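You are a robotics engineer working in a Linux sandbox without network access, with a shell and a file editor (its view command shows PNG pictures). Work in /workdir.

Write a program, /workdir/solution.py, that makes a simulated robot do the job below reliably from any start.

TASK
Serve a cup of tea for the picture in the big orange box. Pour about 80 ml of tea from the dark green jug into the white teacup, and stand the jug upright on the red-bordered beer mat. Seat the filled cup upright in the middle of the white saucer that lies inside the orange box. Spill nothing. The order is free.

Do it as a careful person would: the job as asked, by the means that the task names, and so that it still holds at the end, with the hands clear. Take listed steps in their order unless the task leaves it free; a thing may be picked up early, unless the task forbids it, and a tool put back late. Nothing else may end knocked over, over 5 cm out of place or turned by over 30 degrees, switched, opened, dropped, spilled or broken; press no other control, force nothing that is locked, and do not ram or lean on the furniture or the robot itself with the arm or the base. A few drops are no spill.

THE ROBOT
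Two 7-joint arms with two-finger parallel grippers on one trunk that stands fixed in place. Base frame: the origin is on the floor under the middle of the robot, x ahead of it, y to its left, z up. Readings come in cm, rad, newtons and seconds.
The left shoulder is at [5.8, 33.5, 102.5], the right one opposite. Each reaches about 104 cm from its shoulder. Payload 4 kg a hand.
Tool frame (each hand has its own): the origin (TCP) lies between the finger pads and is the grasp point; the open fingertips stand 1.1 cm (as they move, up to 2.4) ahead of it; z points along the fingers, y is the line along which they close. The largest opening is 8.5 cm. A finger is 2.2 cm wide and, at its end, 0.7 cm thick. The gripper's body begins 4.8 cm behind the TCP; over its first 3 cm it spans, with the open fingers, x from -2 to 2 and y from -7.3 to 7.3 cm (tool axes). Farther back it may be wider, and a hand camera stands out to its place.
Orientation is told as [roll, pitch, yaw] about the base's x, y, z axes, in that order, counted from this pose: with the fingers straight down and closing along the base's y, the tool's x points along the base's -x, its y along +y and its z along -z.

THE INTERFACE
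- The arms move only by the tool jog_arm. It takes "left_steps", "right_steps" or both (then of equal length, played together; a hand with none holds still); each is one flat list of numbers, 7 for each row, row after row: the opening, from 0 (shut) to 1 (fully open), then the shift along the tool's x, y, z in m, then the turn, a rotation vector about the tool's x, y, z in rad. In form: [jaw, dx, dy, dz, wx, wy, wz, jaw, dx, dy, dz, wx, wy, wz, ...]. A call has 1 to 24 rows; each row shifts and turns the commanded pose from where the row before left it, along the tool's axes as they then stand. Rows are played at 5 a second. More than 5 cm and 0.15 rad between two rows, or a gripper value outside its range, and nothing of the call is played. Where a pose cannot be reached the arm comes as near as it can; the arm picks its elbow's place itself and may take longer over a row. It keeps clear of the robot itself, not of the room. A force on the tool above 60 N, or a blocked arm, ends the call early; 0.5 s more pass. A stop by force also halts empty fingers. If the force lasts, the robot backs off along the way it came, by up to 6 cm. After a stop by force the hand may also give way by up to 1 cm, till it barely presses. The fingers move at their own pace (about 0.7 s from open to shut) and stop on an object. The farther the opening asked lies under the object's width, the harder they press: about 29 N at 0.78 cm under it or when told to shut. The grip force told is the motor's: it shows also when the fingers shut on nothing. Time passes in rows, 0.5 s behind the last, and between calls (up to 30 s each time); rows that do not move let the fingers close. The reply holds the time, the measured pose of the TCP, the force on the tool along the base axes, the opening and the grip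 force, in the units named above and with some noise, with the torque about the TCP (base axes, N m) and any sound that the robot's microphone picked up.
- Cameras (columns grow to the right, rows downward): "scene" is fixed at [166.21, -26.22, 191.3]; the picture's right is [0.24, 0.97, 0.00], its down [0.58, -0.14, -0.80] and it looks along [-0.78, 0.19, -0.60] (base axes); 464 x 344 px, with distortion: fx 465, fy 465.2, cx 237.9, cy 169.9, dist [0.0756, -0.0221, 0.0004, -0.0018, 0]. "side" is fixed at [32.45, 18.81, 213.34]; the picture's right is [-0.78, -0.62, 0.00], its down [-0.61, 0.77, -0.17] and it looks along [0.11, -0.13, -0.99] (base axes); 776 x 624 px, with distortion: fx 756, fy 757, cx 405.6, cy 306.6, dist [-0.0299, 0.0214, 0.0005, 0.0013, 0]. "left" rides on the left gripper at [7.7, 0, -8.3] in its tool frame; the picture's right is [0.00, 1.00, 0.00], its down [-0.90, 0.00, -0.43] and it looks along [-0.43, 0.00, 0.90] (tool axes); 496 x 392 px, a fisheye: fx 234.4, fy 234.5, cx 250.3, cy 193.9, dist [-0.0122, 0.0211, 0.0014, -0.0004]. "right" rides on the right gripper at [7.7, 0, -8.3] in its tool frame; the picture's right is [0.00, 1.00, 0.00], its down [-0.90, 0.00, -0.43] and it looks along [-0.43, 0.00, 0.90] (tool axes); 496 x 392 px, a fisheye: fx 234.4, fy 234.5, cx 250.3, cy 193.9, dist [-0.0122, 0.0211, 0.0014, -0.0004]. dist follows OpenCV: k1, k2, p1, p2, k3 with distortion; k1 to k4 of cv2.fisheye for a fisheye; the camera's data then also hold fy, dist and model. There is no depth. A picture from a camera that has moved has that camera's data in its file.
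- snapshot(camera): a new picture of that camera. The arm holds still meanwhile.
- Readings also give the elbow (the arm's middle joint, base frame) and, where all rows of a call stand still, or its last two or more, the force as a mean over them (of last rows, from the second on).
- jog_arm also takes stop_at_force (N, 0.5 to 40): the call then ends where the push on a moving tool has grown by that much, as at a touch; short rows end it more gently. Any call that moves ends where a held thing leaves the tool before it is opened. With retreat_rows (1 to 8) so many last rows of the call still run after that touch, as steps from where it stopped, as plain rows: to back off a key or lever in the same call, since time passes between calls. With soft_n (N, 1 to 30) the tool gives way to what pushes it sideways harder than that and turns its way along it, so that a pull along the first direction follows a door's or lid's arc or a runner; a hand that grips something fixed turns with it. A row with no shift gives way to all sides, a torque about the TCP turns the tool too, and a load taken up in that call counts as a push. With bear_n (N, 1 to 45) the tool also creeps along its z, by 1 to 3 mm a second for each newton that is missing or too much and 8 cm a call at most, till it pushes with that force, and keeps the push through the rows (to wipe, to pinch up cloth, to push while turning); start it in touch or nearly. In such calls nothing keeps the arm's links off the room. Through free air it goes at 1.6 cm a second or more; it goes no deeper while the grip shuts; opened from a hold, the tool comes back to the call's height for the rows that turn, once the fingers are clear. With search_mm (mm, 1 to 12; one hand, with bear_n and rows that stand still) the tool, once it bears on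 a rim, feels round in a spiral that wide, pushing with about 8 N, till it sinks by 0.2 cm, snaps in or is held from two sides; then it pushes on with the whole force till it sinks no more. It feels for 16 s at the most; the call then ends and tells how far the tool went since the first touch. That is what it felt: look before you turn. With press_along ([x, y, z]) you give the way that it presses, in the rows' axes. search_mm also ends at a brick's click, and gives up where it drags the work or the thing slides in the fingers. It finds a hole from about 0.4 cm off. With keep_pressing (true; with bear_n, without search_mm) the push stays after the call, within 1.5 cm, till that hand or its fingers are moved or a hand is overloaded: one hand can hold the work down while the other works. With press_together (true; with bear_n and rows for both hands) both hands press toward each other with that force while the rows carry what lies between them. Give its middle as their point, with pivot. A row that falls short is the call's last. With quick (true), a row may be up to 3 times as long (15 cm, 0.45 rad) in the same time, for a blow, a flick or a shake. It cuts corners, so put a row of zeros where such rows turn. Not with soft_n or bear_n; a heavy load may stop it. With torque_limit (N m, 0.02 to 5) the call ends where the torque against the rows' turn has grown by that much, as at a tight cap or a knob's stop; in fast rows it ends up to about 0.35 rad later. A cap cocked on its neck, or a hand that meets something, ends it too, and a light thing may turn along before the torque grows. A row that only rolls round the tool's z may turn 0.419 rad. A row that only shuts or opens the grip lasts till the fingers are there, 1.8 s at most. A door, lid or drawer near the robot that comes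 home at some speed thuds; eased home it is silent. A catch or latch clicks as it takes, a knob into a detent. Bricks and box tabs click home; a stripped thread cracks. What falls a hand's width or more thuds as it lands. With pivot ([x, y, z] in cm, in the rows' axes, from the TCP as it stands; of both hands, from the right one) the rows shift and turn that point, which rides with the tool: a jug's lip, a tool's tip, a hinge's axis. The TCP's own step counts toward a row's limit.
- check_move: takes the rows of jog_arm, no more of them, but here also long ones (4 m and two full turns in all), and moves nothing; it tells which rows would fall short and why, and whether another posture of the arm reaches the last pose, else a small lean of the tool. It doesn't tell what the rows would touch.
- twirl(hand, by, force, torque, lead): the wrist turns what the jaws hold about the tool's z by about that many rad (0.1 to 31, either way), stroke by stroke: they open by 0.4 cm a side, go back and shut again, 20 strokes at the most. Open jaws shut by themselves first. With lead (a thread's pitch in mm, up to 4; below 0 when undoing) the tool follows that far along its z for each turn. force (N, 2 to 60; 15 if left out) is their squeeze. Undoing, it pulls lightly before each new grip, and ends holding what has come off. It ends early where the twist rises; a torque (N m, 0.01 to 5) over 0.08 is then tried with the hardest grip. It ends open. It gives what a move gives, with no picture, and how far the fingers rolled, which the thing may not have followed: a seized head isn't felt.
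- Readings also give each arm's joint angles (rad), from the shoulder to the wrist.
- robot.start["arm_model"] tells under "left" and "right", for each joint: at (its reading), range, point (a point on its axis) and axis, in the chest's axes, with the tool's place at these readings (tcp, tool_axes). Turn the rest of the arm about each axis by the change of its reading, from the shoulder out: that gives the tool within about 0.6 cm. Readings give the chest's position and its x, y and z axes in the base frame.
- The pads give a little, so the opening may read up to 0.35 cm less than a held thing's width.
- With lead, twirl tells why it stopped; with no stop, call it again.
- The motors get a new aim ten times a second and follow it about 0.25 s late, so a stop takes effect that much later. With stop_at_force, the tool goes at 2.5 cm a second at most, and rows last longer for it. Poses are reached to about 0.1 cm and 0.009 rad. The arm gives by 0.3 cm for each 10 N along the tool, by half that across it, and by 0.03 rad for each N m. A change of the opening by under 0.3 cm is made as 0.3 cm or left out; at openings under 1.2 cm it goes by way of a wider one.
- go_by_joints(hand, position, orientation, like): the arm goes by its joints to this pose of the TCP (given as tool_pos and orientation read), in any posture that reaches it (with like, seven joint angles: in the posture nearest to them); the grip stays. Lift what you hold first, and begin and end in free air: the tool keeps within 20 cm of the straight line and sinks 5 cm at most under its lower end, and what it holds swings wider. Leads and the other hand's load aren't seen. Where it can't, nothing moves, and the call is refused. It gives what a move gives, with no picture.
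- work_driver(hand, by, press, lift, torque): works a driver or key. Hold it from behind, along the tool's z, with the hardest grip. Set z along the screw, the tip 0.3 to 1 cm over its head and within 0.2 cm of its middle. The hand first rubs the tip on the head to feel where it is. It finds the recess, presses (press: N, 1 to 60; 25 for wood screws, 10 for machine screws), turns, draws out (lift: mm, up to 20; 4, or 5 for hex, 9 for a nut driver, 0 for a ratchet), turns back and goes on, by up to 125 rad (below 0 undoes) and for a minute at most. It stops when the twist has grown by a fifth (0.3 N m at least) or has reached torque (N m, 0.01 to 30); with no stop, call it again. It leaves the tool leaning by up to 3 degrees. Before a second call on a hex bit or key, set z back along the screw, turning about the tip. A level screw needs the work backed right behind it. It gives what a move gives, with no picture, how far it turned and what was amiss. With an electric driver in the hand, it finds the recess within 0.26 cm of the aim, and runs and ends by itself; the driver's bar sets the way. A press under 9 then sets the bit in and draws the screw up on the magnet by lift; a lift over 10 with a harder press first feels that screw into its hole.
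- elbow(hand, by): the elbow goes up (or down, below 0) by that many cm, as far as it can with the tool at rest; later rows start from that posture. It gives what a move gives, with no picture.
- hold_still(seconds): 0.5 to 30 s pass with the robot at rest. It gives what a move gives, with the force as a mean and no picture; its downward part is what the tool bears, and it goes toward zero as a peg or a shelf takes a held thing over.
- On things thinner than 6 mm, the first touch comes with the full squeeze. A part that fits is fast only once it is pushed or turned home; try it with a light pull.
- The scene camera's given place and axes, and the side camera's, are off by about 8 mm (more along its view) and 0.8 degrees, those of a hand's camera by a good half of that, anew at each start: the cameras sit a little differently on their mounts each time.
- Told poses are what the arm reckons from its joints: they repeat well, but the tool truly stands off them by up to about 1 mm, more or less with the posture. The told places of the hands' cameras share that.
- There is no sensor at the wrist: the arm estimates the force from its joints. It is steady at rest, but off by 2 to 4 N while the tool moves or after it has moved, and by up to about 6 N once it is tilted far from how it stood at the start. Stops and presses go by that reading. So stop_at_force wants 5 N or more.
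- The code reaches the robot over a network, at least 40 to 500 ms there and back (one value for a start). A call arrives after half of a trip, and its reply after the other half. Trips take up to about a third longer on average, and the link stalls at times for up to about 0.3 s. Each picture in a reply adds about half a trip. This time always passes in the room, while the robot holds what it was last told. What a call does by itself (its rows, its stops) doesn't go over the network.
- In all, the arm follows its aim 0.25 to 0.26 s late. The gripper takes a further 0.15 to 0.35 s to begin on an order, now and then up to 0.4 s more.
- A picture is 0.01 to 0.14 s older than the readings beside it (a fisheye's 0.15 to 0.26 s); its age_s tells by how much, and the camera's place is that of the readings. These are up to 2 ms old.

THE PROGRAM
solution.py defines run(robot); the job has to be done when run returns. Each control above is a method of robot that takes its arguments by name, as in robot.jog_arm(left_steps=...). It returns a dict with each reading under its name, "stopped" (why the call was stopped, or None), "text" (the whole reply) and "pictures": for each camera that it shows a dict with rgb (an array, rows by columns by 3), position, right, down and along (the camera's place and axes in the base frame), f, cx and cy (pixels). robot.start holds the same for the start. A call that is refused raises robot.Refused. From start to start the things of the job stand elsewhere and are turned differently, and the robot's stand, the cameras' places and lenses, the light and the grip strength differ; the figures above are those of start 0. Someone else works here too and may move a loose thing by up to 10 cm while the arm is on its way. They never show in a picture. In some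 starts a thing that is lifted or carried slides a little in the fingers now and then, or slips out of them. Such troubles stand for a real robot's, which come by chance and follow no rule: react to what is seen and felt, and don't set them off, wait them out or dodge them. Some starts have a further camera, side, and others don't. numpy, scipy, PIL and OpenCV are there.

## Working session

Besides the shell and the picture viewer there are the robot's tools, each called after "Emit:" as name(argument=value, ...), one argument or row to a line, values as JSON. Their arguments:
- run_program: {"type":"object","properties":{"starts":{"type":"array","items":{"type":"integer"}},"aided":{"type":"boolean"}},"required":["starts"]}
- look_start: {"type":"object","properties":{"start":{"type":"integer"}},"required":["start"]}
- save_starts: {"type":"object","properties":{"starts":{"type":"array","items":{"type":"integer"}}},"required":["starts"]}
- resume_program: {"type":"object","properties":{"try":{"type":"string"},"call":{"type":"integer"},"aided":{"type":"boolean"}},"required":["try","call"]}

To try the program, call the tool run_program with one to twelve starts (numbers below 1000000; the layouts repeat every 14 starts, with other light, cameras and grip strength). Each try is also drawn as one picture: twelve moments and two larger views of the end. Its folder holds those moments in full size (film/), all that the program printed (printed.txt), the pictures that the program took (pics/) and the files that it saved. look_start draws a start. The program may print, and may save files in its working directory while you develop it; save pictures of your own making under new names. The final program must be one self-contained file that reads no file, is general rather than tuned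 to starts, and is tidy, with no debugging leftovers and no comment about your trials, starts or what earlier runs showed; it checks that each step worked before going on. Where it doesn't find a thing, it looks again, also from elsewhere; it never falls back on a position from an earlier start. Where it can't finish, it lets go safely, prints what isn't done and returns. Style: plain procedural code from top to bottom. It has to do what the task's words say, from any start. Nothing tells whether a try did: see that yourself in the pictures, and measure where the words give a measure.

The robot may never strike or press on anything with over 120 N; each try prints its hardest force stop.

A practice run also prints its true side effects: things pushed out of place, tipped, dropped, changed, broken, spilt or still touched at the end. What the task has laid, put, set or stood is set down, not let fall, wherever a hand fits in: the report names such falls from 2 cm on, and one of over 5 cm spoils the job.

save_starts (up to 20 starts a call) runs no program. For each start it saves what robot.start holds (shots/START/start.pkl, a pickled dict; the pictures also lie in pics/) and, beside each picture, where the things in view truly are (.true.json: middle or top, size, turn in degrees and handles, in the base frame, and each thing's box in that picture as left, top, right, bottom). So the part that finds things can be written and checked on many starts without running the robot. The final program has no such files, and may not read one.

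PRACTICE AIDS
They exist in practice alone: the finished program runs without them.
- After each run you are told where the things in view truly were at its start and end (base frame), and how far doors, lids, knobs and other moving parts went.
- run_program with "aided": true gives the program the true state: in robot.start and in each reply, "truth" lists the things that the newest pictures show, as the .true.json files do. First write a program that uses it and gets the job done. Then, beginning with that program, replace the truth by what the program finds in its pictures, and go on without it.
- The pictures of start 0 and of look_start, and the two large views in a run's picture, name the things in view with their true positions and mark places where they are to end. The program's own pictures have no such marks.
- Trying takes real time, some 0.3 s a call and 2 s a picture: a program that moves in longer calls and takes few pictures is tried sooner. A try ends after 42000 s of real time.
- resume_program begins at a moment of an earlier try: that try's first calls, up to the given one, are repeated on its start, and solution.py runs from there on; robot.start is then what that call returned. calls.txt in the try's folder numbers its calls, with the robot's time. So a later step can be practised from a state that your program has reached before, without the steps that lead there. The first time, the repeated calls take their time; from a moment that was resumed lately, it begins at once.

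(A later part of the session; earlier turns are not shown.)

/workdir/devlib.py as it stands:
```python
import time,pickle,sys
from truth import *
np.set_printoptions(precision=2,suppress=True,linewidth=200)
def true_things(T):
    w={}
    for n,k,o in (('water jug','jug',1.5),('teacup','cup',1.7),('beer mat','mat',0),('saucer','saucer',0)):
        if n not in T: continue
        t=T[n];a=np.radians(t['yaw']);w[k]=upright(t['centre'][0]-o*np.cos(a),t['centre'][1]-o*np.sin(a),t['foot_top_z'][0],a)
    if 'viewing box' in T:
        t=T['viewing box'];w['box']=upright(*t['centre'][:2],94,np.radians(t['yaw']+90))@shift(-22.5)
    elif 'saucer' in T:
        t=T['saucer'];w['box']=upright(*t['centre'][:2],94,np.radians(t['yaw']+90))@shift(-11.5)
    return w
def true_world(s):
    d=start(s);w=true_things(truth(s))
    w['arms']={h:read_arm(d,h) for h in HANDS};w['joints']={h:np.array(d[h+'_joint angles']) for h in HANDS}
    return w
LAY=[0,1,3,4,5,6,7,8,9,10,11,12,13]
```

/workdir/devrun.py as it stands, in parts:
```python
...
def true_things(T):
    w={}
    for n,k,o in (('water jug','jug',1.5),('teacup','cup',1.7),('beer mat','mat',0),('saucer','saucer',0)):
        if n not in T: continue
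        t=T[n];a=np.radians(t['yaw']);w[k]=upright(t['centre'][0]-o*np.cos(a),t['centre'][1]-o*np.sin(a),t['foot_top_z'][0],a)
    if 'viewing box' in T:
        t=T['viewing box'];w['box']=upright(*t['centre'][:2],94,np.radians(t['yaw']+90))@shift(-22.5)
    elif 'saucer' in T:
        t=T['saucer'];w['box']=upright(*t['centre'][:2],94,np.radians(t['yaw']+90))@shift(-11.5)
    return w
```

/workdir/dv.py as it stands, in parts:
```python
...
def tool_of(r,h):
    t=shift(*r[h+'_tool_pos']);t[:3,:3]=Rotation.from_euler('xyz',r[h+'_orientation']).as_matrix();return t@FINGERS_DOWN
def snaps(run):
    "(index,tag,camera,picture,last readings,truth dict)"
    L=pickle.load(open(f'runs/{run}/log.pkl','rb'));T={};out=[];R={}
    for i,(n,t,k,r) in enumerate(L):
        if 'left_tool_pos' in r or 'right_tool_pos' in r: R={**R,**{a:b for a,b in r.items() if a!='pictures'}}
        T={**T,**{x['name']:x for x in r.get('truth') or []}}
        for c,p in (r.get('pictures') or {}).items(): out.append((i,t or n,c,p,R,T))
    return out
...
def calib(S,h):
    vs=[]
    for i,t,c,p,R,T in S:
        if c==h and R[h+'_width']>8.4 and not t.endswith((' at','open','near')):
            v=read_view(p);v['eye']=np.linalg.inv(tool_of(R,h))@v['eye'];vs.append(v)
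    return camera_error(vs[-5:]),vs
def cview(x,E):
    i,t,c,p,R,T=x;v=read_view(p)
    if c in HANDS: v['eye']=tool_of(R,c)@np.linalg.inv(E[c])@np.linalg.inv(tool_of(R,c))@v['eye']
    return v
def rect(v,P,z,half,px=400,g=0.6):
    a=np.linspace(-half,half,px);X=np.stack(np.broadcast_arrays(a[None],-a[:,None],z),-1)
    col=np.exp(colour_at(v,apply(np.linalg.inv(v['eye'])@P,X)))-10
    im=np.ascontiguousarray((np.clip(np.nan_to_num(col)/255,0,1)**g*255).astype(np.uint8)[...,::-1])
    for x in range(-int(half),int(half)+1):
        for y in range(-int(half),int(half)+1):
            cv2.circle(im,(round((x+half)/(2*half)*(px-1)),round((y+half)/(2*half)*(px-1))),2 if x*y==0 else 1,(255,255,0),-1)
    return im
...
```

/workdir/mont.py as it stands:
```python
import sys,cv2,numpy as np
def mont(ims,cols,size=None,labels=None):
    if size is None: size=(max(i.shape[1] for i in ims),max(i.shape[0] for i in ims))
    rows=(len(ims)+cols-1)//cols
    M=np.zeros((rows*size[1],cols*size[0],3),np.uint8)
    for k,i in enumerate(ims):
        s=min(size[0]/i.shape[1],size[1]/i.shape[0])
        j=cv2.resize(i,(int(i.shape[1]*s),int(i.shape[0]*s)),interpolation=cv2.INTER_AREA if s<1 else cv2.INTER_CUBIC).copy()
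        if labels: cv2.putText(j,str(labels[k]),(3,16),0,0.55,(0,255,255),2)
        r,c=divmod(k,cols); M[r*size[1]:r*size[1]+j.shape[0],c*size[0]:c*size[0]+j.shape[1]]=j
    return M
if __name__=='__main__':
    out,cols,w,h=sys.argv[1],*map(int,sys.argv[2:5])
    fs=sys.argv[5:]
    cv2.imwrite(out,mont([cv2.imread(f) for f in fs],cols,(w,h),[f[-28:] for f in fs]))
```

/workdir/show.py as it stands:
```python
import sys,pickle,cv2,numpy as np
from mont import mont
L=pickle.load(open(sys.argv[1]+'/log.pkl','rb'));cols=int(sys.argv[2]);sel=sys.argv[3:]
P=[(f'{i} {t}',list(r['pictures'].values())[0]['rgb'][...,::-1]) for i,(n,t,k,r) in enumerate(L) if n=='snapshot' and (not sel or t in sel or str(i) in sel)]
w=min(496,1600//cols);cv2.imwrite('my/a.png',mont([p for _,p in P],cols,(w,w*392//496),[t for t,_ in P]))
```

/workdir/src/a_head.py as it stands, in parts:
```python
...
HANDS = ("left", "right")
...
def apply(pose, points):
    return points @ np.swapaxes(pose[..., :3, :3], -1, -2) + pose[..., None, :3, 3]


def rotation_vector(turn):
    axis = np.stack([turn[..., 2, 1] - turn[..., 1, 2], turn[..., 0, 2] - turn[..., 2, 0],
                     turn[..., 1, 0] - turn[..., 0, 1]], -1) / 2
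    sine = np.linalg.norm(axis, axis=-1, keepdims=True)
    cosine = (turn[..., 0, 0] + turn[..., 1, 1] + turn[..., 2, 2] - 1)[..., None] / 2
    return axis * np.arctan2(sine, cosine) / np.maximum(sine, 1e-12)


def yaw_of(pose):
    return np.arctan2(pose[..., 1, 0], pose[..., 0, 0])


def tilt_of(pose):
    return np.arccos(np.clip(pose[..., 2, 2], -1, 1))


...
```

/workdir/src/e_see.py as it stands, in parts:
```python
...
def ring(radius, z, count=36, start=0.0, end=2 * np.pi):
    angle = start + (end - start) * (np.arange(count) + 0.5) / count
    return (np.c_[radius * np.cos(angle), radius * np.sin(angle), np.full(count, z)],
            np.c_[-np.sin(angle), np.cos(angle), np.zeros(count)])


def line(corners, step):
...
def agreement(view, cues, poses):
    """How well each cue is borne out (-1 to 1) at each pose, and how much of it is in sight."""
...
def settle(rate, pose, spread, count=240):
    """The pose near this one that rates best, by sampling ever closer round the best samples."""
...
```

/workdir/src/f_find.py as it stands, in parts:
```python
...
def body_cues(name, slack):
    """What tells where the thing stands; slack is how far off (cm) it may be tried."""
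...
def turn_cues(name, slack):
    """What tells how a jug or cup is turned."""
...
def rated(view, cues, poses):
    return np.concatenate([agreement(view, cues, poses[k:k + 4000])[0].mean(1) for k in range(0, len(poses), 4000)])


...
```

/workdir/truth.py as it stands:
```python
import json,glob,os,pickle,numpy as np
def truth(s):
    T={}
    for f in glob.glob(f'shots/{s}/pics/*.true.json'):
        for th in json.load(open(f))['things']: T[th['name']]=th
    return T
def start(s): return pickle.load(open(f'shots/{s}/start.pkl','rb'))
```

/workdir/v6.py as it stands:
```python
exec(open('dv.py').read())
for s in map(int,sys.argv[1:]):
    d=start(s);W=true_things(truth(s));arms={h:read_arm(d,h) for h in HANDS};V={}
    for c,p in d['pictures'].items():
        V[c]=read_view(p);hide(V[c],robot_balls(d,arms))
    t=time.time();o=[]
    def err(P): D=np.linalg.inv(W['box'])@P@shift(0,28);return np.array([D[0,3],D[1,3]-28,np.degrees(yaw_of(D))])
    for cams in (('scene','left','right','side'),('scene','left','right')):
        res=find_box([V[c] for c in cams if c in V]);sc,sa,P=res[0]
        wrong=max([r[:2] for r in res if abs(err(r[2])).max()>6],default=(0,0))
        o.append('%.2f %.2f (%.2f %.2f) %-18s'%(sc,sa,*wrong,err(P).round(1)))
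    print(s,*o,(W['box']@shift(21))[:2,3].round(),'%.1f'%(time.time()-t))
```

```bash
cd /workdir && cat > v9.py <<'E'
exec(open('dv.py').read())
def held_pose(view,name,tool,grasp):
    middle=np.linalg.inv(grasp)[:3,3]*0
    def rate(moves):
        poses=tool@moves@np.linalg.inv(grasp)
        return rated(view,cues,poses)-0.004*np.square(np.c_[moves[:,:3,3],rotation_vector(moves)]/[1,0.15,1,0.1,0.15,0.1]).sum(1)
    move=np.eye(4)
    for slack,spread,n in ((0.24,[.8,.1,.8,.03,.1,.03],600),(0.08,[.15,.05,.15,.03,.03,.03],240)):
        cues=body_cues(name,slack)+turn_cues(name,slack)
        move=settle(rate,move,spread,n)
    pose=tool@move@np.linalg.inv(grasp)
    return pose,agreement(view,cues,pose[None])[0][0]
for run in sys.argv[1:]:
    S=snaps(run);E={h:calib(S,h)[0] for h in HANDS};G=None
    for x in S:
        i,tag,c,p,R,T=x;W=true_things(T)
        if c not in HANDS: continue
        if tag.endswith(' at'): name=tag.split()[0];G=np.linalg.inv(W[name])@tool_of(R,c)
        if tag.endswith('open'): G=None
        if G is None or tag.endswith('later'): continue
        v=cview(x,E);t=time.time();P,sc=held_pose(v,name,tool_of(R,c),G)
        D=G@np.linalg.inv(tool_of(R,c))@P
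        tr=T['water jug' if name=='jug' else 'teacup']
        top=apply(D,np.array([[0,0,8.5 if name=='jug' else 6.1]]))[0]-[0,0,8.5 if name=='jug' else 6.1]
        print('%-13s'%tag,'foot',D[:3,3],'top',top,np.degrees(rotation_vector(D)).round(1),sc,'tilt %.1f true %s'%(np.degrees(tilt_of(P)),tr['tilt']),'w',R[c+'_width'],'%.1f'%(time.time()-t))
E
python v9.py 011_start7 011_start8 010_start6
```

```text
jug at        foot [ 0.9  -0.06 -0.09] top [-0.55 -0.15 -0.21] [ 1.3 -9.8 -7.3] [0.38 0.68 0.64 0.45 0.42 0.55] tilt 9.8 true 0 w 8.52 0.2
jug gripped   foot [-1.39  0.26 -0.14] top [-0.14 -0.27 -0.25] [ 3.4  8.5 -2. ] [0.44 0.66 0.72 0.52 0.57 0.54] tilt 9.2 true 0 w 6.56 0.2
jug lifted    foot [-1.03  0.28 -0.3 ] top [-0.19 -0.25 -0.35] [ 3.4  5.8 -2.3] [0.43 0.65 0.7  0.54 0.57 0.54] tilt 6.8 true 0 w 6.56 0.2
beside        foot [ 0.89 -0.02 -0.35] top [-0.79 -0.1  -0.51] [  0.8 -11.3  -2.9] [0.39 0.63 0.57 0.41 0.37 0.67] tilt 11.1 true 1 w 6.56 0.2
tip 15        foot [ 0.31  0.21 -0.29] top [-0.59 -0.23 -0.35] [ 3.2 -6.  -3.6] [0.21 0.29 0.38 0.44 0.43 0.44] tilt 21.2 true 15 w 6.56 0.2
tip 25        foot [ 1.07  0.22 -0.69] top [-0.91 -0.07 -0.93] [  2.6 -13.4  -5. ] [0.26 0.56 0.37 0.45 0.38 0.56] tilt 38.5 true 25 w 6.56 0.2
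tip 30        foot [ 1.07 -0.16 -0.61] top [-0.83 -0.02 -0.83] [ -0.4 -12.9  -4.7] [0.31 0.53 0.22 0.42 0.4  0.56] tilt 42.9 true 30 w 6.56 0.2
tip 35        foot [ 0.67  0.23 -0.62] top [-0.77 -0.13 -0.75] [ 2.9 -9.7 -4.5] [0.3  0.52 0.19 0.4  0.42 0.57] tilt 44.5 true 35 w 6.52 0.2
tip 40        foot [ 0.28  0.24 -0.34] top [-0.5  -0.17 -0.39] [ 2.9 -5.2 -3.5] [0.33 0.47 0.55 0.4  0.42 0.62] tilt 45.2 true 40 w 6.52 0.2
tip 45        foot [-1.48 -0.07 -0.63] top [-0.18 -0.26 -0.74] [1.4 8.8 1.2] [0.33 0.45 0.64 0.46 0.47 0.58] tilt 36.2 true 45 w 6.52 0.2
tip 50        foot [ 0.09  0.3  -0.39] top [-0.45 -0.17 -0.42] [ 3.3 -3.5 -4.3] [0.42 0.45 0.5  0.41 0.38 0.53] tilt 53.8 true 50 w 6.52 0.2
tip 54        foot [ 0.17  0.24 -0.34] top [-0.24 -0.27 -0.37] [ 3.6 -2.7 -3.3] [0.4  0.37 0.47 0.37 0.32 0.42] tilt 56.5 true 54 w 6.52 0.2
tip 58        foot [ 0.03 -0.02 -0.36] top [-0.31 -0.12 -0.37] [ 0.7 -2.3 -3.8] [0.44 0.38 0.5  0.38 0.41 0.59] tilt 60.5 true 58 w 6.52 0.2
tip 62        foot [ 0.18  0.22 -0.4 ] top [-0.38 -0.19 -0.43] [ 2.9 -3.7 -4.9] [0.47 0.38 0.56 0.35 0.35 0.64] tilt 65.7 true 62 w 6.52 0.2
tip 66        foot [-0.16  0.14 -0.19] top [-0.18 -0.21 -0.2 ] [ 2.4 -0.1 -3.3] [0.35 0.39 0.58 0.31 0.36 0.65] tilt 65.9 true 66 w 6.52 0.2
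tip 70        foot [ 0.08  0.08 -0.27] top [-0.34 -0.2  -0.29] [ 1.9 -2.8 -2.8] [0.42 0.45 0.49 0.27 0.33 0.56] tilt 73.1 true 70 w 6.52 0.2
righted       foot [ 0.62  0.02 -0.36] top [-0.62 -0.16 -0.46] [ 1.5 -8.3 -3.9] [0.43 0.65 0.53 0.39 0.43 0.66] tilt 8.4 true 1 w 6.52 0.2
jug above     foot [ 0.7  -0.02 -0.33] top [-0.56 -0.1  -0.43] [ 0.8 -8.5 -3.8] [0.4  0.63 0.62 0.54 0.47 0.64] tilt 8.3 true 1 w 6.52 0.2
jug down      foot [ 0.78 -0.12 -0.51] top [-0.7  -0.07 -0.64] [  0.  -10.   -4.2] [0.4  0.66 0.62 0.52 0.44 0.59] tilt 10.2 true 0 w 6.52 0.2
cup at        foot [0.08 0.51 0.14] top [-0.13 -0.03  0.11] [ 5.1 -2.   2. ] [0.67 0.66 0.84 0.85] tilt 5.5 true 0 w 8.52 0.1
cup gripped   foot [0.12 0.59 0.09] top [-0.09  0.07  0.06] [ 4.8 -2.1  2.5] [0.66 0.64 0.83 0.85] tilt 5.3 true 0 w 8.0 0.1
cup lifted    foot [0.2  0.61 0.02] top [-0.11  0.09 -0.  ] [ 4.8 -3.   2.3] [0.66 0.64 0.83 0.84] tilt 5.1 true 1 w 8.0 0.1
mouth         foot [0.11 0.64 0.07] top [-0.22  0.03  0.03] [ 5.8 -3.1 -0.8] [0.51 0.56 0.73 0.78] tilt 6.3 true 0 w 8.0 0.1
cup above     foot [ 0.03  0.33 -0.03] top [ 0.08  0.15 -0.03] [ 1.7  0.5 -1.3] [0.57 0.59 0.77 0.79] tilt 1.8 true 0 w 8.0 0.1
cup down      foot [ 0.18  0.86 -0.07] top [ 0.06 -0.07 -0.14] [ 8.8 -1.  -1.9] [0.59 0.59 0.69 0.75] tilt 8.9 true 0 w 8.0 0.1
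jug at        foot [-1.74  0.43 -0.26] top [-0.14 -0.42 -0.46] [  4.7  11.3 -10.8] [0.46 0.64 0.69 0.22 0.28 0.58] tilt 12.2 true 0 w 8.51 0.2
jug gripped   foot [ 1.8   0.45 -0.11] top [-0.64 -0.37 -0.51] [  6.2 -16.6  -4. ] [0.46 0.66 0.67 0.27 0.19 0.62] tilt 17.5 true 0 w 6.4 0.2
jug lifted    foot [-0.18  0.07 -0.56] top [-0.34 -0.44 -0.58] [  3.5  -0.8 -11. ] [0.48 0.66 0.67 0.32 0.3  0.55] tilt 3.3 true 0 w 6.4 0.2
beside        foot [-0.22 -0.28 -1.02] top [-0.48 -0.5  -1.03] [  1.7  -1.6 -11.9] [0.28 0.63 0.68 0.39 0.42 0.5 ] tilt 2.0 true 0 w 6.4 0.2
tip 15        foot [ 1.64 -0.01  0.66] top [-0.34 -0.26  0.42] [  1.7 -13.5  -0.2] [0.26 0.34 0.61 0.24 0.27 0.68] tilt 28.4 true 15 w 6.4 0.2
tip 25        foot [ 1.57  0.29 -0.54] top [-0.74 -0.39 -0.89] [  5.5 -15.5  -6.5] [0.39 0.65 0.67 0.34 0.2  0.61] tilt 41.2 true 25 w 6.4 0.2
tip 30        foot [ 1.19  0.19 -0.44] top [-0.51 -0.4  -0.63] [  5.1 -11.1 -11.3] [0.43 0.65 0.79 0.28 0.2  0.42] tilt 41.5 true 30 w 6.4 0.2
tip 35        foot [ 1.    0.19 -0.54] top [-0.4  -0.38 -0.67] [  4.8  -9.1 -11.3] [0.47 0.65 0.79 0.23 0.14 0.44] tilt 44.3 true 35 w 6.4 0.2
tip 40        foot [-0.8   0.28 -0.6 ] top [-0.29 -0.42 -0.65] [  4.3   4.  -13.4] [0.46 0.6  0.79 0.23 0.3  0.41] tilt 37.0 true 40 w 6.4 0.2
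tip 45        foot [ 1.66  0.1  -0.08] top [-0.69 -0.33 -0.43] [  3.6 -15.9  -4.5] [0.41 0.62 0.8  0.24 0.23 0.57] tilt 60.9 true 45 w 6.4 0.2
tip 50        foot [-0.17  0.13 -0.48] top [-0.32 -0.48 -0.51] [  4.2  -0.6 -10.2] [0.4  0.55 0.68 0.34 0.27 0.5 ] tilt 50.8 true 50 w 6.4 0.2
tip 54        foot [2.51 0.06 0.42] top [-0.8  -0.24 -0.26] [  2.4 -22.9  -1.8] [0.38 0.52 0.7  0.24 0.29 0.57] tilt 77.0 true 54 w 6.4 0.2
tip 58        foot [-0.81  0.01 -0.24] top [-0.18 -0.5  -0.28] [  3.    4.6 -10.4] [0.36 0.53 0.44 0.35 0.34 0.54] tilt 53.8 true 58 w 6.4 0.2
tip 62        foot [ 1.85 -0.04  0.42] top [-0.49 -0.25  0.08] [  1.6 -16.   -1.3] [0.4  0.54 0.36 0.22 0.26 0.64] tilt 78.0 true 62 w 6.4 0.2
tip 66        foot [ 0.24 -0.09 -0.93] top [-0.53 -0.44 -0.97] [  2.8  -5.  -10.7] [0.22 0.55 0.21 0.38 0.32 0.56] tilt 71.3 true 66 w 6.4 0.2
tip 70        foot [2.17 0.11 0.5 ] top [-0.59 -0.27  0.03] [  2.7 -18.9  -0.6] [0.34 0.54 0.2  0.3  0.28 0.65] tilt 88.5 true 70 w 6.4 0.2
righted       foot [-0.2  -0.23 -0.95] top [-0.47 -0.46 -0.96] [  1.7  -1.7 -11.6] [0.25 0.63 0.67 0.42 0.43 0.49] tilt 2.6 true 0 w 6.4 0.2
jug above     foot [ 0.05 -0.04 -0.94] top [-0.55 -0.39 -0.97] [  2.7  -3.8 -12.1] [0.36 0.62 0.47 0.35 0.38 0.44] tilt 4.2 true 0 w 6.4 0.2
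jug down      foot [ 1.57  0.66 -0.7 ] top [-0.75 -0.45 -1.1 ] [  8.6 -15.3  -7.2] [0.39 0.64 0.5  0.31 0.15 0.57] tilt 17.6 true 0 w 6.4 0.2
cup at        foot [0.21 0.21 0.46] top [-0.09  0.04  0.45] [ 1.6 -2.9 -1.8] [0.69 0.68 0.32 0.02] tilt 3.3 true 0 w 8.51 0.1
cup gripped   foot [0.27 0.21 0.42] top [-0.06  0.    0.4 ] [ 2.  -3.  -1.3] [0.69 0.68 0.28 0.01] tilt 3.6 true 0 w 8.06 0.1
cup lifted    foot [0.34 0.24 0.48] top [-0.14  0.06  0.46] [ 1.7 -4.5 -0.6] [0.68 0.67 0.3  0.  ] tilt 4.8 true 0 w 8.06 0.1
mouth         foot [-0.31 -0.02  0.22] top [-0.09 -0.02  0.22] [0.1 2.1 5.5] [0.56 0.57 0.17 0.08] tilt 2.0 true 0 w 8.06 0.1
cup above     foot [-0.53 -0.03  0.06] top [0.   0.09 0.04] [-0.7  5.1 10.2] [0.58 0.61 0.16 0.08] tilt 5.1 true 0 w 8.06 0.1
cup down      foot [ 0.   -0.25  0.21] top [-0.08  0.18  0.2 ] [-4.1 -0.5 10.2] [0.57 0.59 0.15 0.09] tilt 4.1 true 0 w 8.06 0.1
```

```bash
cd /workdir && python show.py runs/011_start8 4 "jug standoff" "jug gripped" "beside" "tip 30" "tip 62 later" "righted" "jug above" "jug released" "cup standoff" "cup lifted" "mouth" "cup released"; cat > v9.py <<'E'
exec(open('dv.py').read())
def held_pose(view,name,pose):
    for slack,spread,n in ((0.24,[.7,.3,.8,0,0,0],400),(0.08,[.12,.12,.2,0,0,0],200)):
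        cues=body_cues(name,slack)
        pose=settle(lambda ps:rated(view,cues,ps),pose,spread,n)
    return pose,agreement(view,cues,pose[None])[0][0]
for run in sys.argv[1:]:
    S=snaps(run);E={h:calib(S,h)[0] for h in HANDS};G=None
    for x in S:
        i,tag,c,p,R,T=x;W=true_things(T)
        if c not in HANDS: continue
        if tag.endswith(' at'): name=tag.split()[0];G=np.linalg.inv(W[name])@tool_of(R,c)
        if tag.endswith('open'): G=None
        if G is None or tag.endswith('later'): continue
        v=cview(x,E);t=time.time();P,sc=held_pose(v,name,tool_of(R,c)@np.linalg.inv(G))
        D=G@np.linalg.inv(tool_of(R,c))@P
        tr=T['water jug' if name=='jug' else 'teacup']
        Dt=G@np.linalg.inv(tool_of(R,c))@W[name]
        print('%-13s'%tag,D[:3,3],sc,Dt[:3,3] if not tag.startswith('tip') else '','w',R[c+'_width'],'%.1f'%(time.time()-t))
E
python v9.py 011_start7 011_start8 | grep -v "tip [3-6][45680]"
```

```text
jug at        [-0.47  0.13  0.1 ] [0.44 0.65 0.67] [ 0. -0.  0.] w 8.52 0.1
jug gripped   [-0.23 -0.22 -0.29] [0.44 0.66 0.71] [ 0.   -0.04 -0.02] w 6.56 0.1
jug lifted    [-0.24 -0.23 -0.32] [0.45 0.66 0.7 ] [ 0.09  0.02 -0.13] w 6.56 0.1
beside        [-0.63 -0.16 -0.53] [0.4  0.62 0.61] [-0.04 -0.14 -0.04] w 6.56 0.1
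tip 15        [-1.14 -0.24 -1.04] [0.23 0.4  0.57]  w 6.56 0.1
tip 25        [-0.84 -0.31 -1.33] [0.29 0.58 0.45]  w 6.56 0.1
tip 62        [-0.17 -0.27 -0.2 ] [0.42 0.4  0.57]  w 6.52 0.1
tip 70        [-0.34 -0.17 -0.24] [0.44 0.46 0.5 ]  w 6.52 0.1
righted       [-0.55 -0.16 -0.4 ] [0.44 0.65 0.55] [-0.1  -0.07 -0.04] w 6.52 0.1
jug above     [-0.53 -0.12 -0.45] [0.4  0.64 0.63] [-0.02  0.04 -0.09] w 6.52 0.1
jug down      [-0.55 -0.09 -0.65] [0.41 0.66 0.63] [-0.12 -0.03  0.02] w 6.52 0.1
cup at        [-0.07  0.12  0.16] [0.68 0.67] [0. 0. 0.] w 8.52 0.1
cup gripped   [-0.05  0.2   0.1 ] [0.67 0.65] [-0.02  0.16 -0.04] w 8.0 0.1
cup lifted    [-0.02  0.23  0.02] [0.67 0.65] [ 0.04  0.15 -0.15] w 8.0 0.1
mouth         [-0.13  0.22  0.1 ] [0.53 0.57] [-0.06  0.13 -0.2 ] w 8.0 0.1
cup above     [ 0.05  0.24 -0.07] [0.56 0.59] [ 0.04  0.11 -0.25] w 8.0 0.1
cup down      [ 0.07  0.16 -0.02] [0.59 0.59] [-0.01  0.1  -0.14] w 8.0 0.1
jug at        [-0.33 -0.3  -0.5 ] [0.51 0.64 0.69] [-0.  0.  0.] w 8.51 0.1
jug gripped   [-0.37 -0.31 -0.51] [0.47 0.66 0.68] [ 0.06 -0.06 -0.01] w 6.4 0.1
jug lifted    [-0.46 -0.28 -0.35] [0.47 0.66 0.67] [-0.04 -0.05  0.04] w 6.4 0.1
beside        [-0.41 -0.31 -0.71] [0.37 0.63 0.66] [ 0.04 -0.04 -0.07] w 6.4 0.1
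tip 15        [-0.71 -0.32 -1.33] [0.35 0.6  0.65]  w 6.4 0.1
tip 25        [-0.46 -0.36 -1.15] [0.39 0.65 0.68]  w 6.4 0.1
tip 62        [-0.48 -0.21 -0.29] [0.41 0.55 0.37]  w 6.4 0.1
tip 70        [-0.47 -0.22  0.21] [0.32 0.54 0.22]  w 6.4 0.1
righted       [-0.69 -0.18 -1.19] [0.31 0.64 0.68] [-0.   -0.05  0.01] w 6.4 0.1
jug above     [-0.63 -0.28 -1.05] [0.39 0.64 0.51] [-0.01 -0.07  0.01] w 6.4 0.1
jug down      [-0.62 -0.21 -1.03] [0.42 0.65 0.49] [-0.02 -0.02  0.02] w 6.4 0.1
cup at        [-0.04  0.07  0.36] [0.69 0.69] [-0. -0.  0.] w 8.51 0.1
cup gripped   [-0.02  0.05  0.3 ] [0.69 0.69] [-0.02  0.02 -0.04] w 8.06 0.1
cup lifted    [-0.07  0.09  0.31] [0.69 0.68] [-0.01  0.13 -0.1 ] w 8.06 0.1
mouth         [-0.09  0.01  0.29] [0.57 0.58] [-0.12  0.07  0.04] w 8.06 0.1
cup above     [-0.07  0.09  0.21] [0.59 0.63] [-0.08  0.07 -0.1 ] w 8.06 0.1
cup down      [-0.05  0.07  0.2 ] [0.56 0.58] [-0.07  0.13 -0.07] w 8.06 0.1
```

View /workdir/my/a.png

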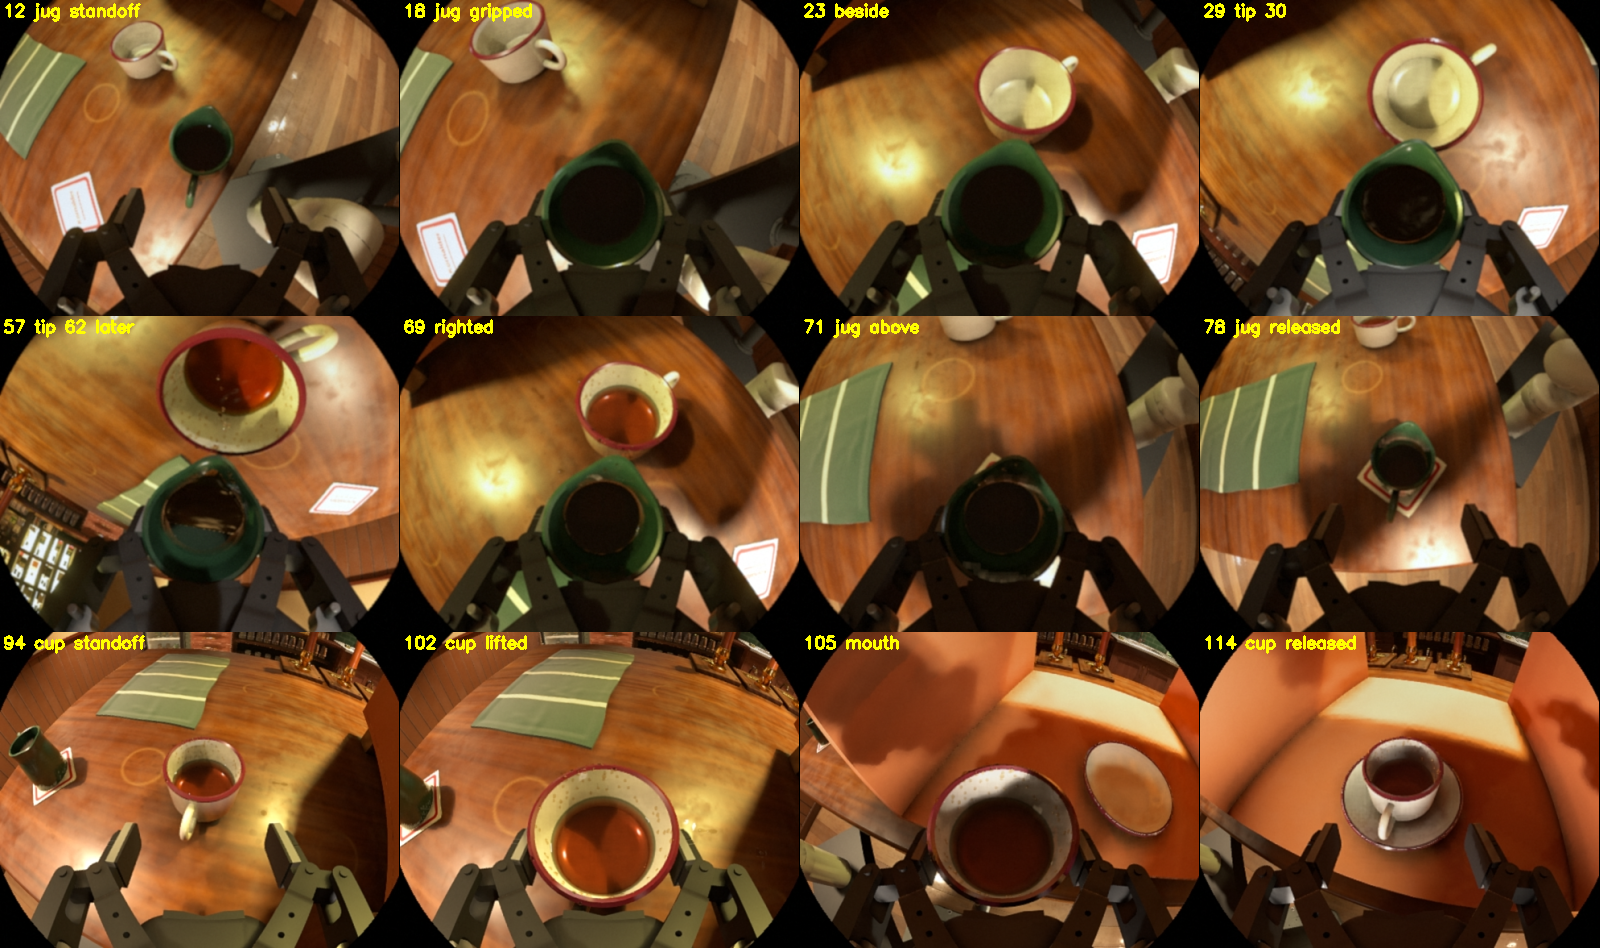

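```bash
cd /workdir && cat > v10.py <<'E'
exec(open('dv.py').read())
ims=[]
for run,tags in (('011_start7',('jug near','jug gripped','beside','tip 25')),('011_start8',('jug near','jug gripped','tip 15','jug above'))):
    S=snaps(run);E={h:calib(S,h)[0] for h in HANDS};G=None
    for x in S:
        i,tag,c,p,R,T=x;W=true_things(T)
        if tag=='jug gripped': G=np.linalg.inv(W['jug'])@tool_of(R,c)
        if tag not in tags: continue
        P=W['jug'] if G is None else tool_of(R,c)@np.linalg.inv(G)
        im=rect(cview(x,E),P,8.55,5,400,0.45)
        for X in (ring(3.05,0,60)[0],line([(a,b,0) for a,b in [(-1.95,2.15)]+JUG_RIM],0.3)[0]):
            for a,b,_ in X: cv2.circle(im,(round((a+5)*39.9),round((5-b)*39.9)),1,(0,0,255),-1)
        ims.append(im)
cv2.imwrite('my/a.png',mont(ims,4))
E
python v10.py
```

```text
(no output)
```

View /workdir/my/a.png

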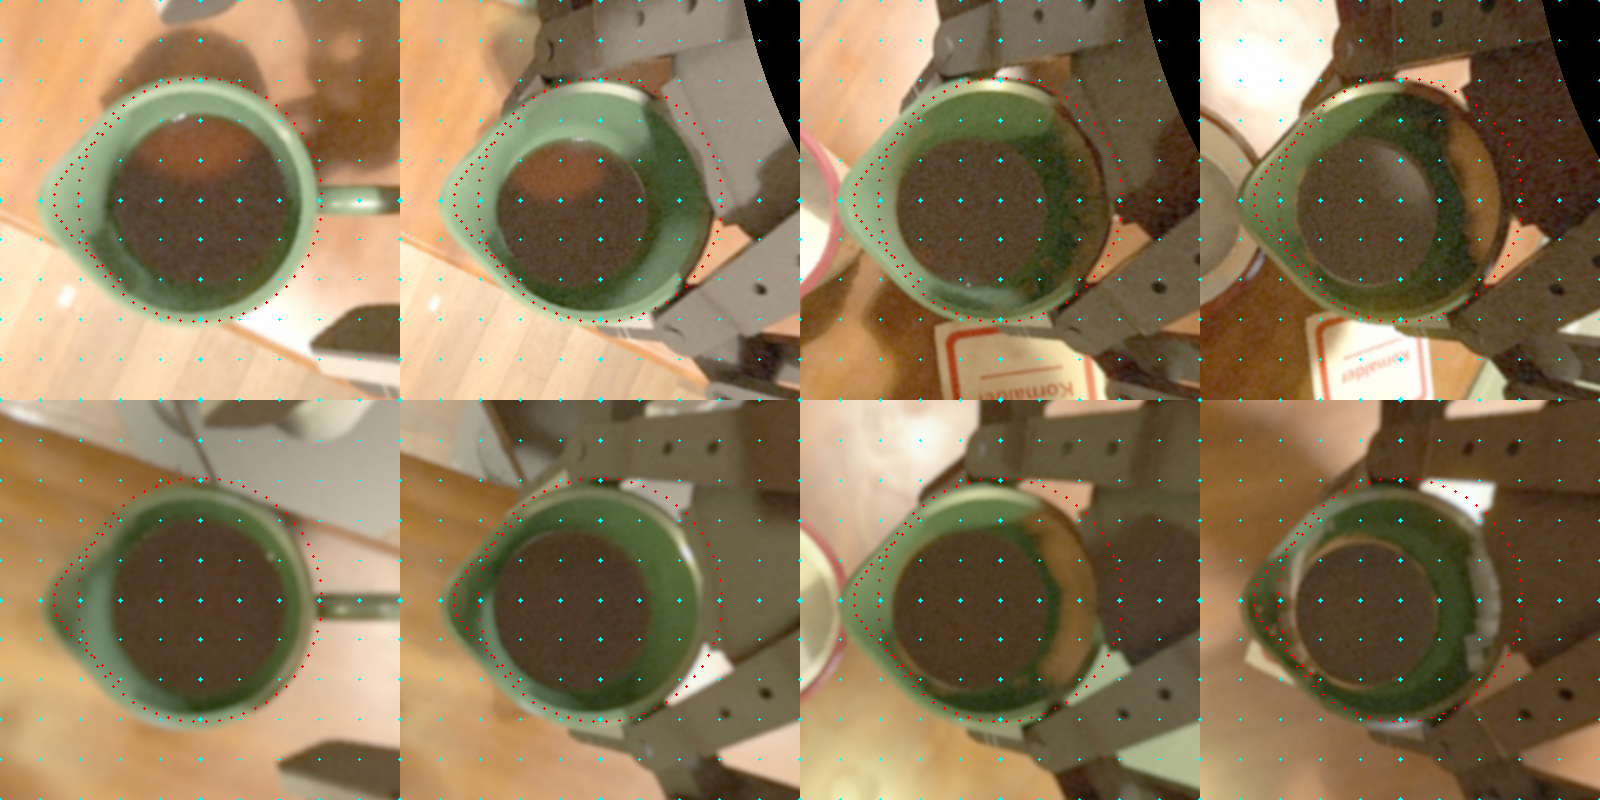

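```bash
cd /workdir && sed -i "s/('water jug','jug',1.5)/('water jug','jug',1.65)/" devlib.py devrun.py && cat > v9.py <<'E'
exec(open('dv.py').read())
half=[(3.0,0),(2.77,1.15),(2.1,2.1),(1.15,2.77),(0,3.0),(-1.0,2.82),(-2.0,2.25),(-3.0,1.35),(-3.55,0.65),(-3.8,0.15)]
OUT=[(x,y,8.35-0.065*x) for x,y in half+[(x,-y) for x,y in half[::-1]]]
def hc(name,slack):
    if name=='cup': return body_cues(name,slack)
    o=line(OUT[1:-1],0.25)
    return [(o,-slack,slack,GREENER-0.5*LIGHTER,0.25),(o,-slack,slack,None,0.25)]
def held_pose(view,name,pose):
    for slack,spread,n in ((0.3,[.7,.3,.8,0,0,0.05],400),(0.07,[.12,.12,.2,0,0,0.03],200)):
        cues=hc(name,slack)
        pose=settle(lambda ps:rated(view,cues,ps),pose,spread,n)
    return pose,agreement(view,cues,pose[None])[0][0]
for run in sys.argv[1:]:
    S=snaps(run);E={h:calib(S,h)[0] for h in HANDS};G=None
    for x in S:
        i,tag,c,p,R,T=x;W=true_things(T)
        if c not in HANDS: continue
        if tag.endswith(' at'): name=tag.split()[0];G=np.linalg.inv(W[name])@tool_of(R,c)
        if tag.endswith('open'): G=None
        if G is None or tag.endswith('later') or name=='cup': continue
        v=cview(x,E);t=time.time();P,sc=held_pose(v,name,tool_of(R,c)@np.linalg.inv(G))
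        D=G@np.linalg.inv(tool_of(R,c))@P
        tr=T['water jug' if name=='jug' else 'teacup']
        Dt=G@np.linalg.inv(tool_of(R,c))@W[name]
        print('%-13s'%tag,D[:3,3],round(np.degrees(yaw_of(D))),sc,Dt[:3,3] if not tag.startswith('tip') else '','w',R[c+'_width'],'%.1f'%(time.time()-t))
E
python v9.py 011_start7 011_start8 
```

```text
jug at        [-0.11 -0.1   0.  ] -1 [0.53 0.54] [ 0. -0.  0.] w 8.52 0.1
jug gripped   [-0.05 -0.25  0.1 ] -5 [0.56 0.54] [ 0.   -0.04 -0.02] w 6.56 0.1
jug lifted    [ 0.   -0.23  0.05] -6 [0.57 0.54] [ 0.09  0.02 -0.13] w 6.56 0.1
beside        [-0.2  -0.11 -0.2 ] -1 [0.55 0.57] [-0.04 -0.14 -0.04] w 6.56 0.1
tip 15        [-0.45  0.47 -1.19] 7 [0.3  0.53]  w 6.56 0.1
tip 25        [-0.21 -0.24 -0.11] -4 [0.46 0.62]  w 6.56 0.1
tip 30        [-0.13 -0.2  -0.06] -3 [0.49 0.6 ]  w 6.56 0.1
tip 35        [-0.05 -0.14 -0.13] 6 [0.51 0.6 ]  w 6.52 0.1
tip 40        [ 0.01 -0.15 -0.11] 5 [0.54 0.62]  w 6.52 0.1
tip 45        [ 0.02 -0.14 -0.16] 6 [0.59 0.61]  w 6.52 0.1
tip 50        [ 0.11 -0.25  0.02] 2 [0.54 0.66]  w 6.52 0.1
tip 54        [ 0.1  -0.24  0.05] 2 [0.54 0.65]  w 6.52 0.1
tip 58        [ 0.09 -0.16 -0.09] 5 [0.51 0.62]  w 6.52 0.1
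tip 62        [-0.   -0.26  0.09] -5 [0.59 0.67]  w 6.52 0.1
tip 66        [-0.01 -0.23  0.07] -5 [0.59 0.68]  w 6.52 0.1
tip 70        [ 0.03 -0.24  0.12] -3 [0.54 0.67]  w 6.52 0.1
righted       [-0.16 -0.14 -0.15] -2 [0.56 0.59] [-0.1  -0.07 -0.04] w 6.52 0.1
jug above     [-0.09 -0.12 -0.12] -2 [0.56 0.56] [-0.02  0.04 -0.09] w 6.52 0.1
jug down      [-0.07 -0.15 -0.13] -1 [0.52 0.57] [-0.12 -0.04  0.02] w 6.52 0.1
jug at        [ 0.12 -0.13 -0.65] 4 [0.53 0.61] [-0.  0.  0.] w 8.51 0.1
jug gripped   [ 0.19 -0.2  -0.67] 8 [0.55 0.61] [ 0.06 -0.06 -0.01] w 6.4 0.1
jug lifted    [ 0.05 -0.3  -0.37] 0 [0.51 0.55] [-0.04 -0.05  0.04] w 6.4 0.1
beside        [ 0.01 -0.02  0.02] 7 [0.51 0.55] [ 0.04 -0.04 -0.07] w 6.4 0.1
tip 15        [-0.14 -0.35 -0.39] -4 [0.47 0.51]  w 6.4 0.1
tip 25        [-0.09 -0.28 -0.35] -3 [0.57 0.53]  w 6.4 0.1
tip 30        [-0.04 -0.45  0.04] -6 [0.53 0.55]  w 6.4 0.1
tip 35        [-0.01 -0.46  0.06] -5 [0.51 0.54]  w 6.4 0.1
tip 40        [ 0.04 -0.38 -0.11] 2 [0.49 0.54]  w 6.4 0.1
tip 45        [ 0.07 -0.47 -0.03] 1 [0.57 0.58]  w 6.4 0.1
tip 50        [ 0.05 -0.2  -0.57] 8 [0.56 0.61]  w 6.4 0.1
tip 54        [ 0.05 -0.27 -0.08] 4 [0.26 0.44]  w 6.4 0.1
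tip 58        [ 0.1  -0.4  -0.09] 1 [0.55 0.58]  w 6.4 0.1
tip 62        [ 0.01 -0.41 -0.03] -2 [0.57 0.58]  w 6.4 0.1
tip 66        [ 0.07 -0.42 -0.03] -3 [0.59 0.61]  w 6.4 0.1
tip 70        [ 0.06 -0.43 -0.07] -4 [0.59 0.61]  w 6.4 0.1
righted       [0.01 0.02 0.  ] 8 [0.55 0.56] [-0.   -0.05  0.01] w 6.4 0.1
jug above     [-0.06 -0.34 -0.37] -3 [0.54 0.59] [-0.01 -0.07  0.01] w 6.4 0.1
jug down      [-0.06 -0.3  -0.41] -8 [0.52 0.59] [-0.02 -0.03  0.02] w 6.4 0.1
```

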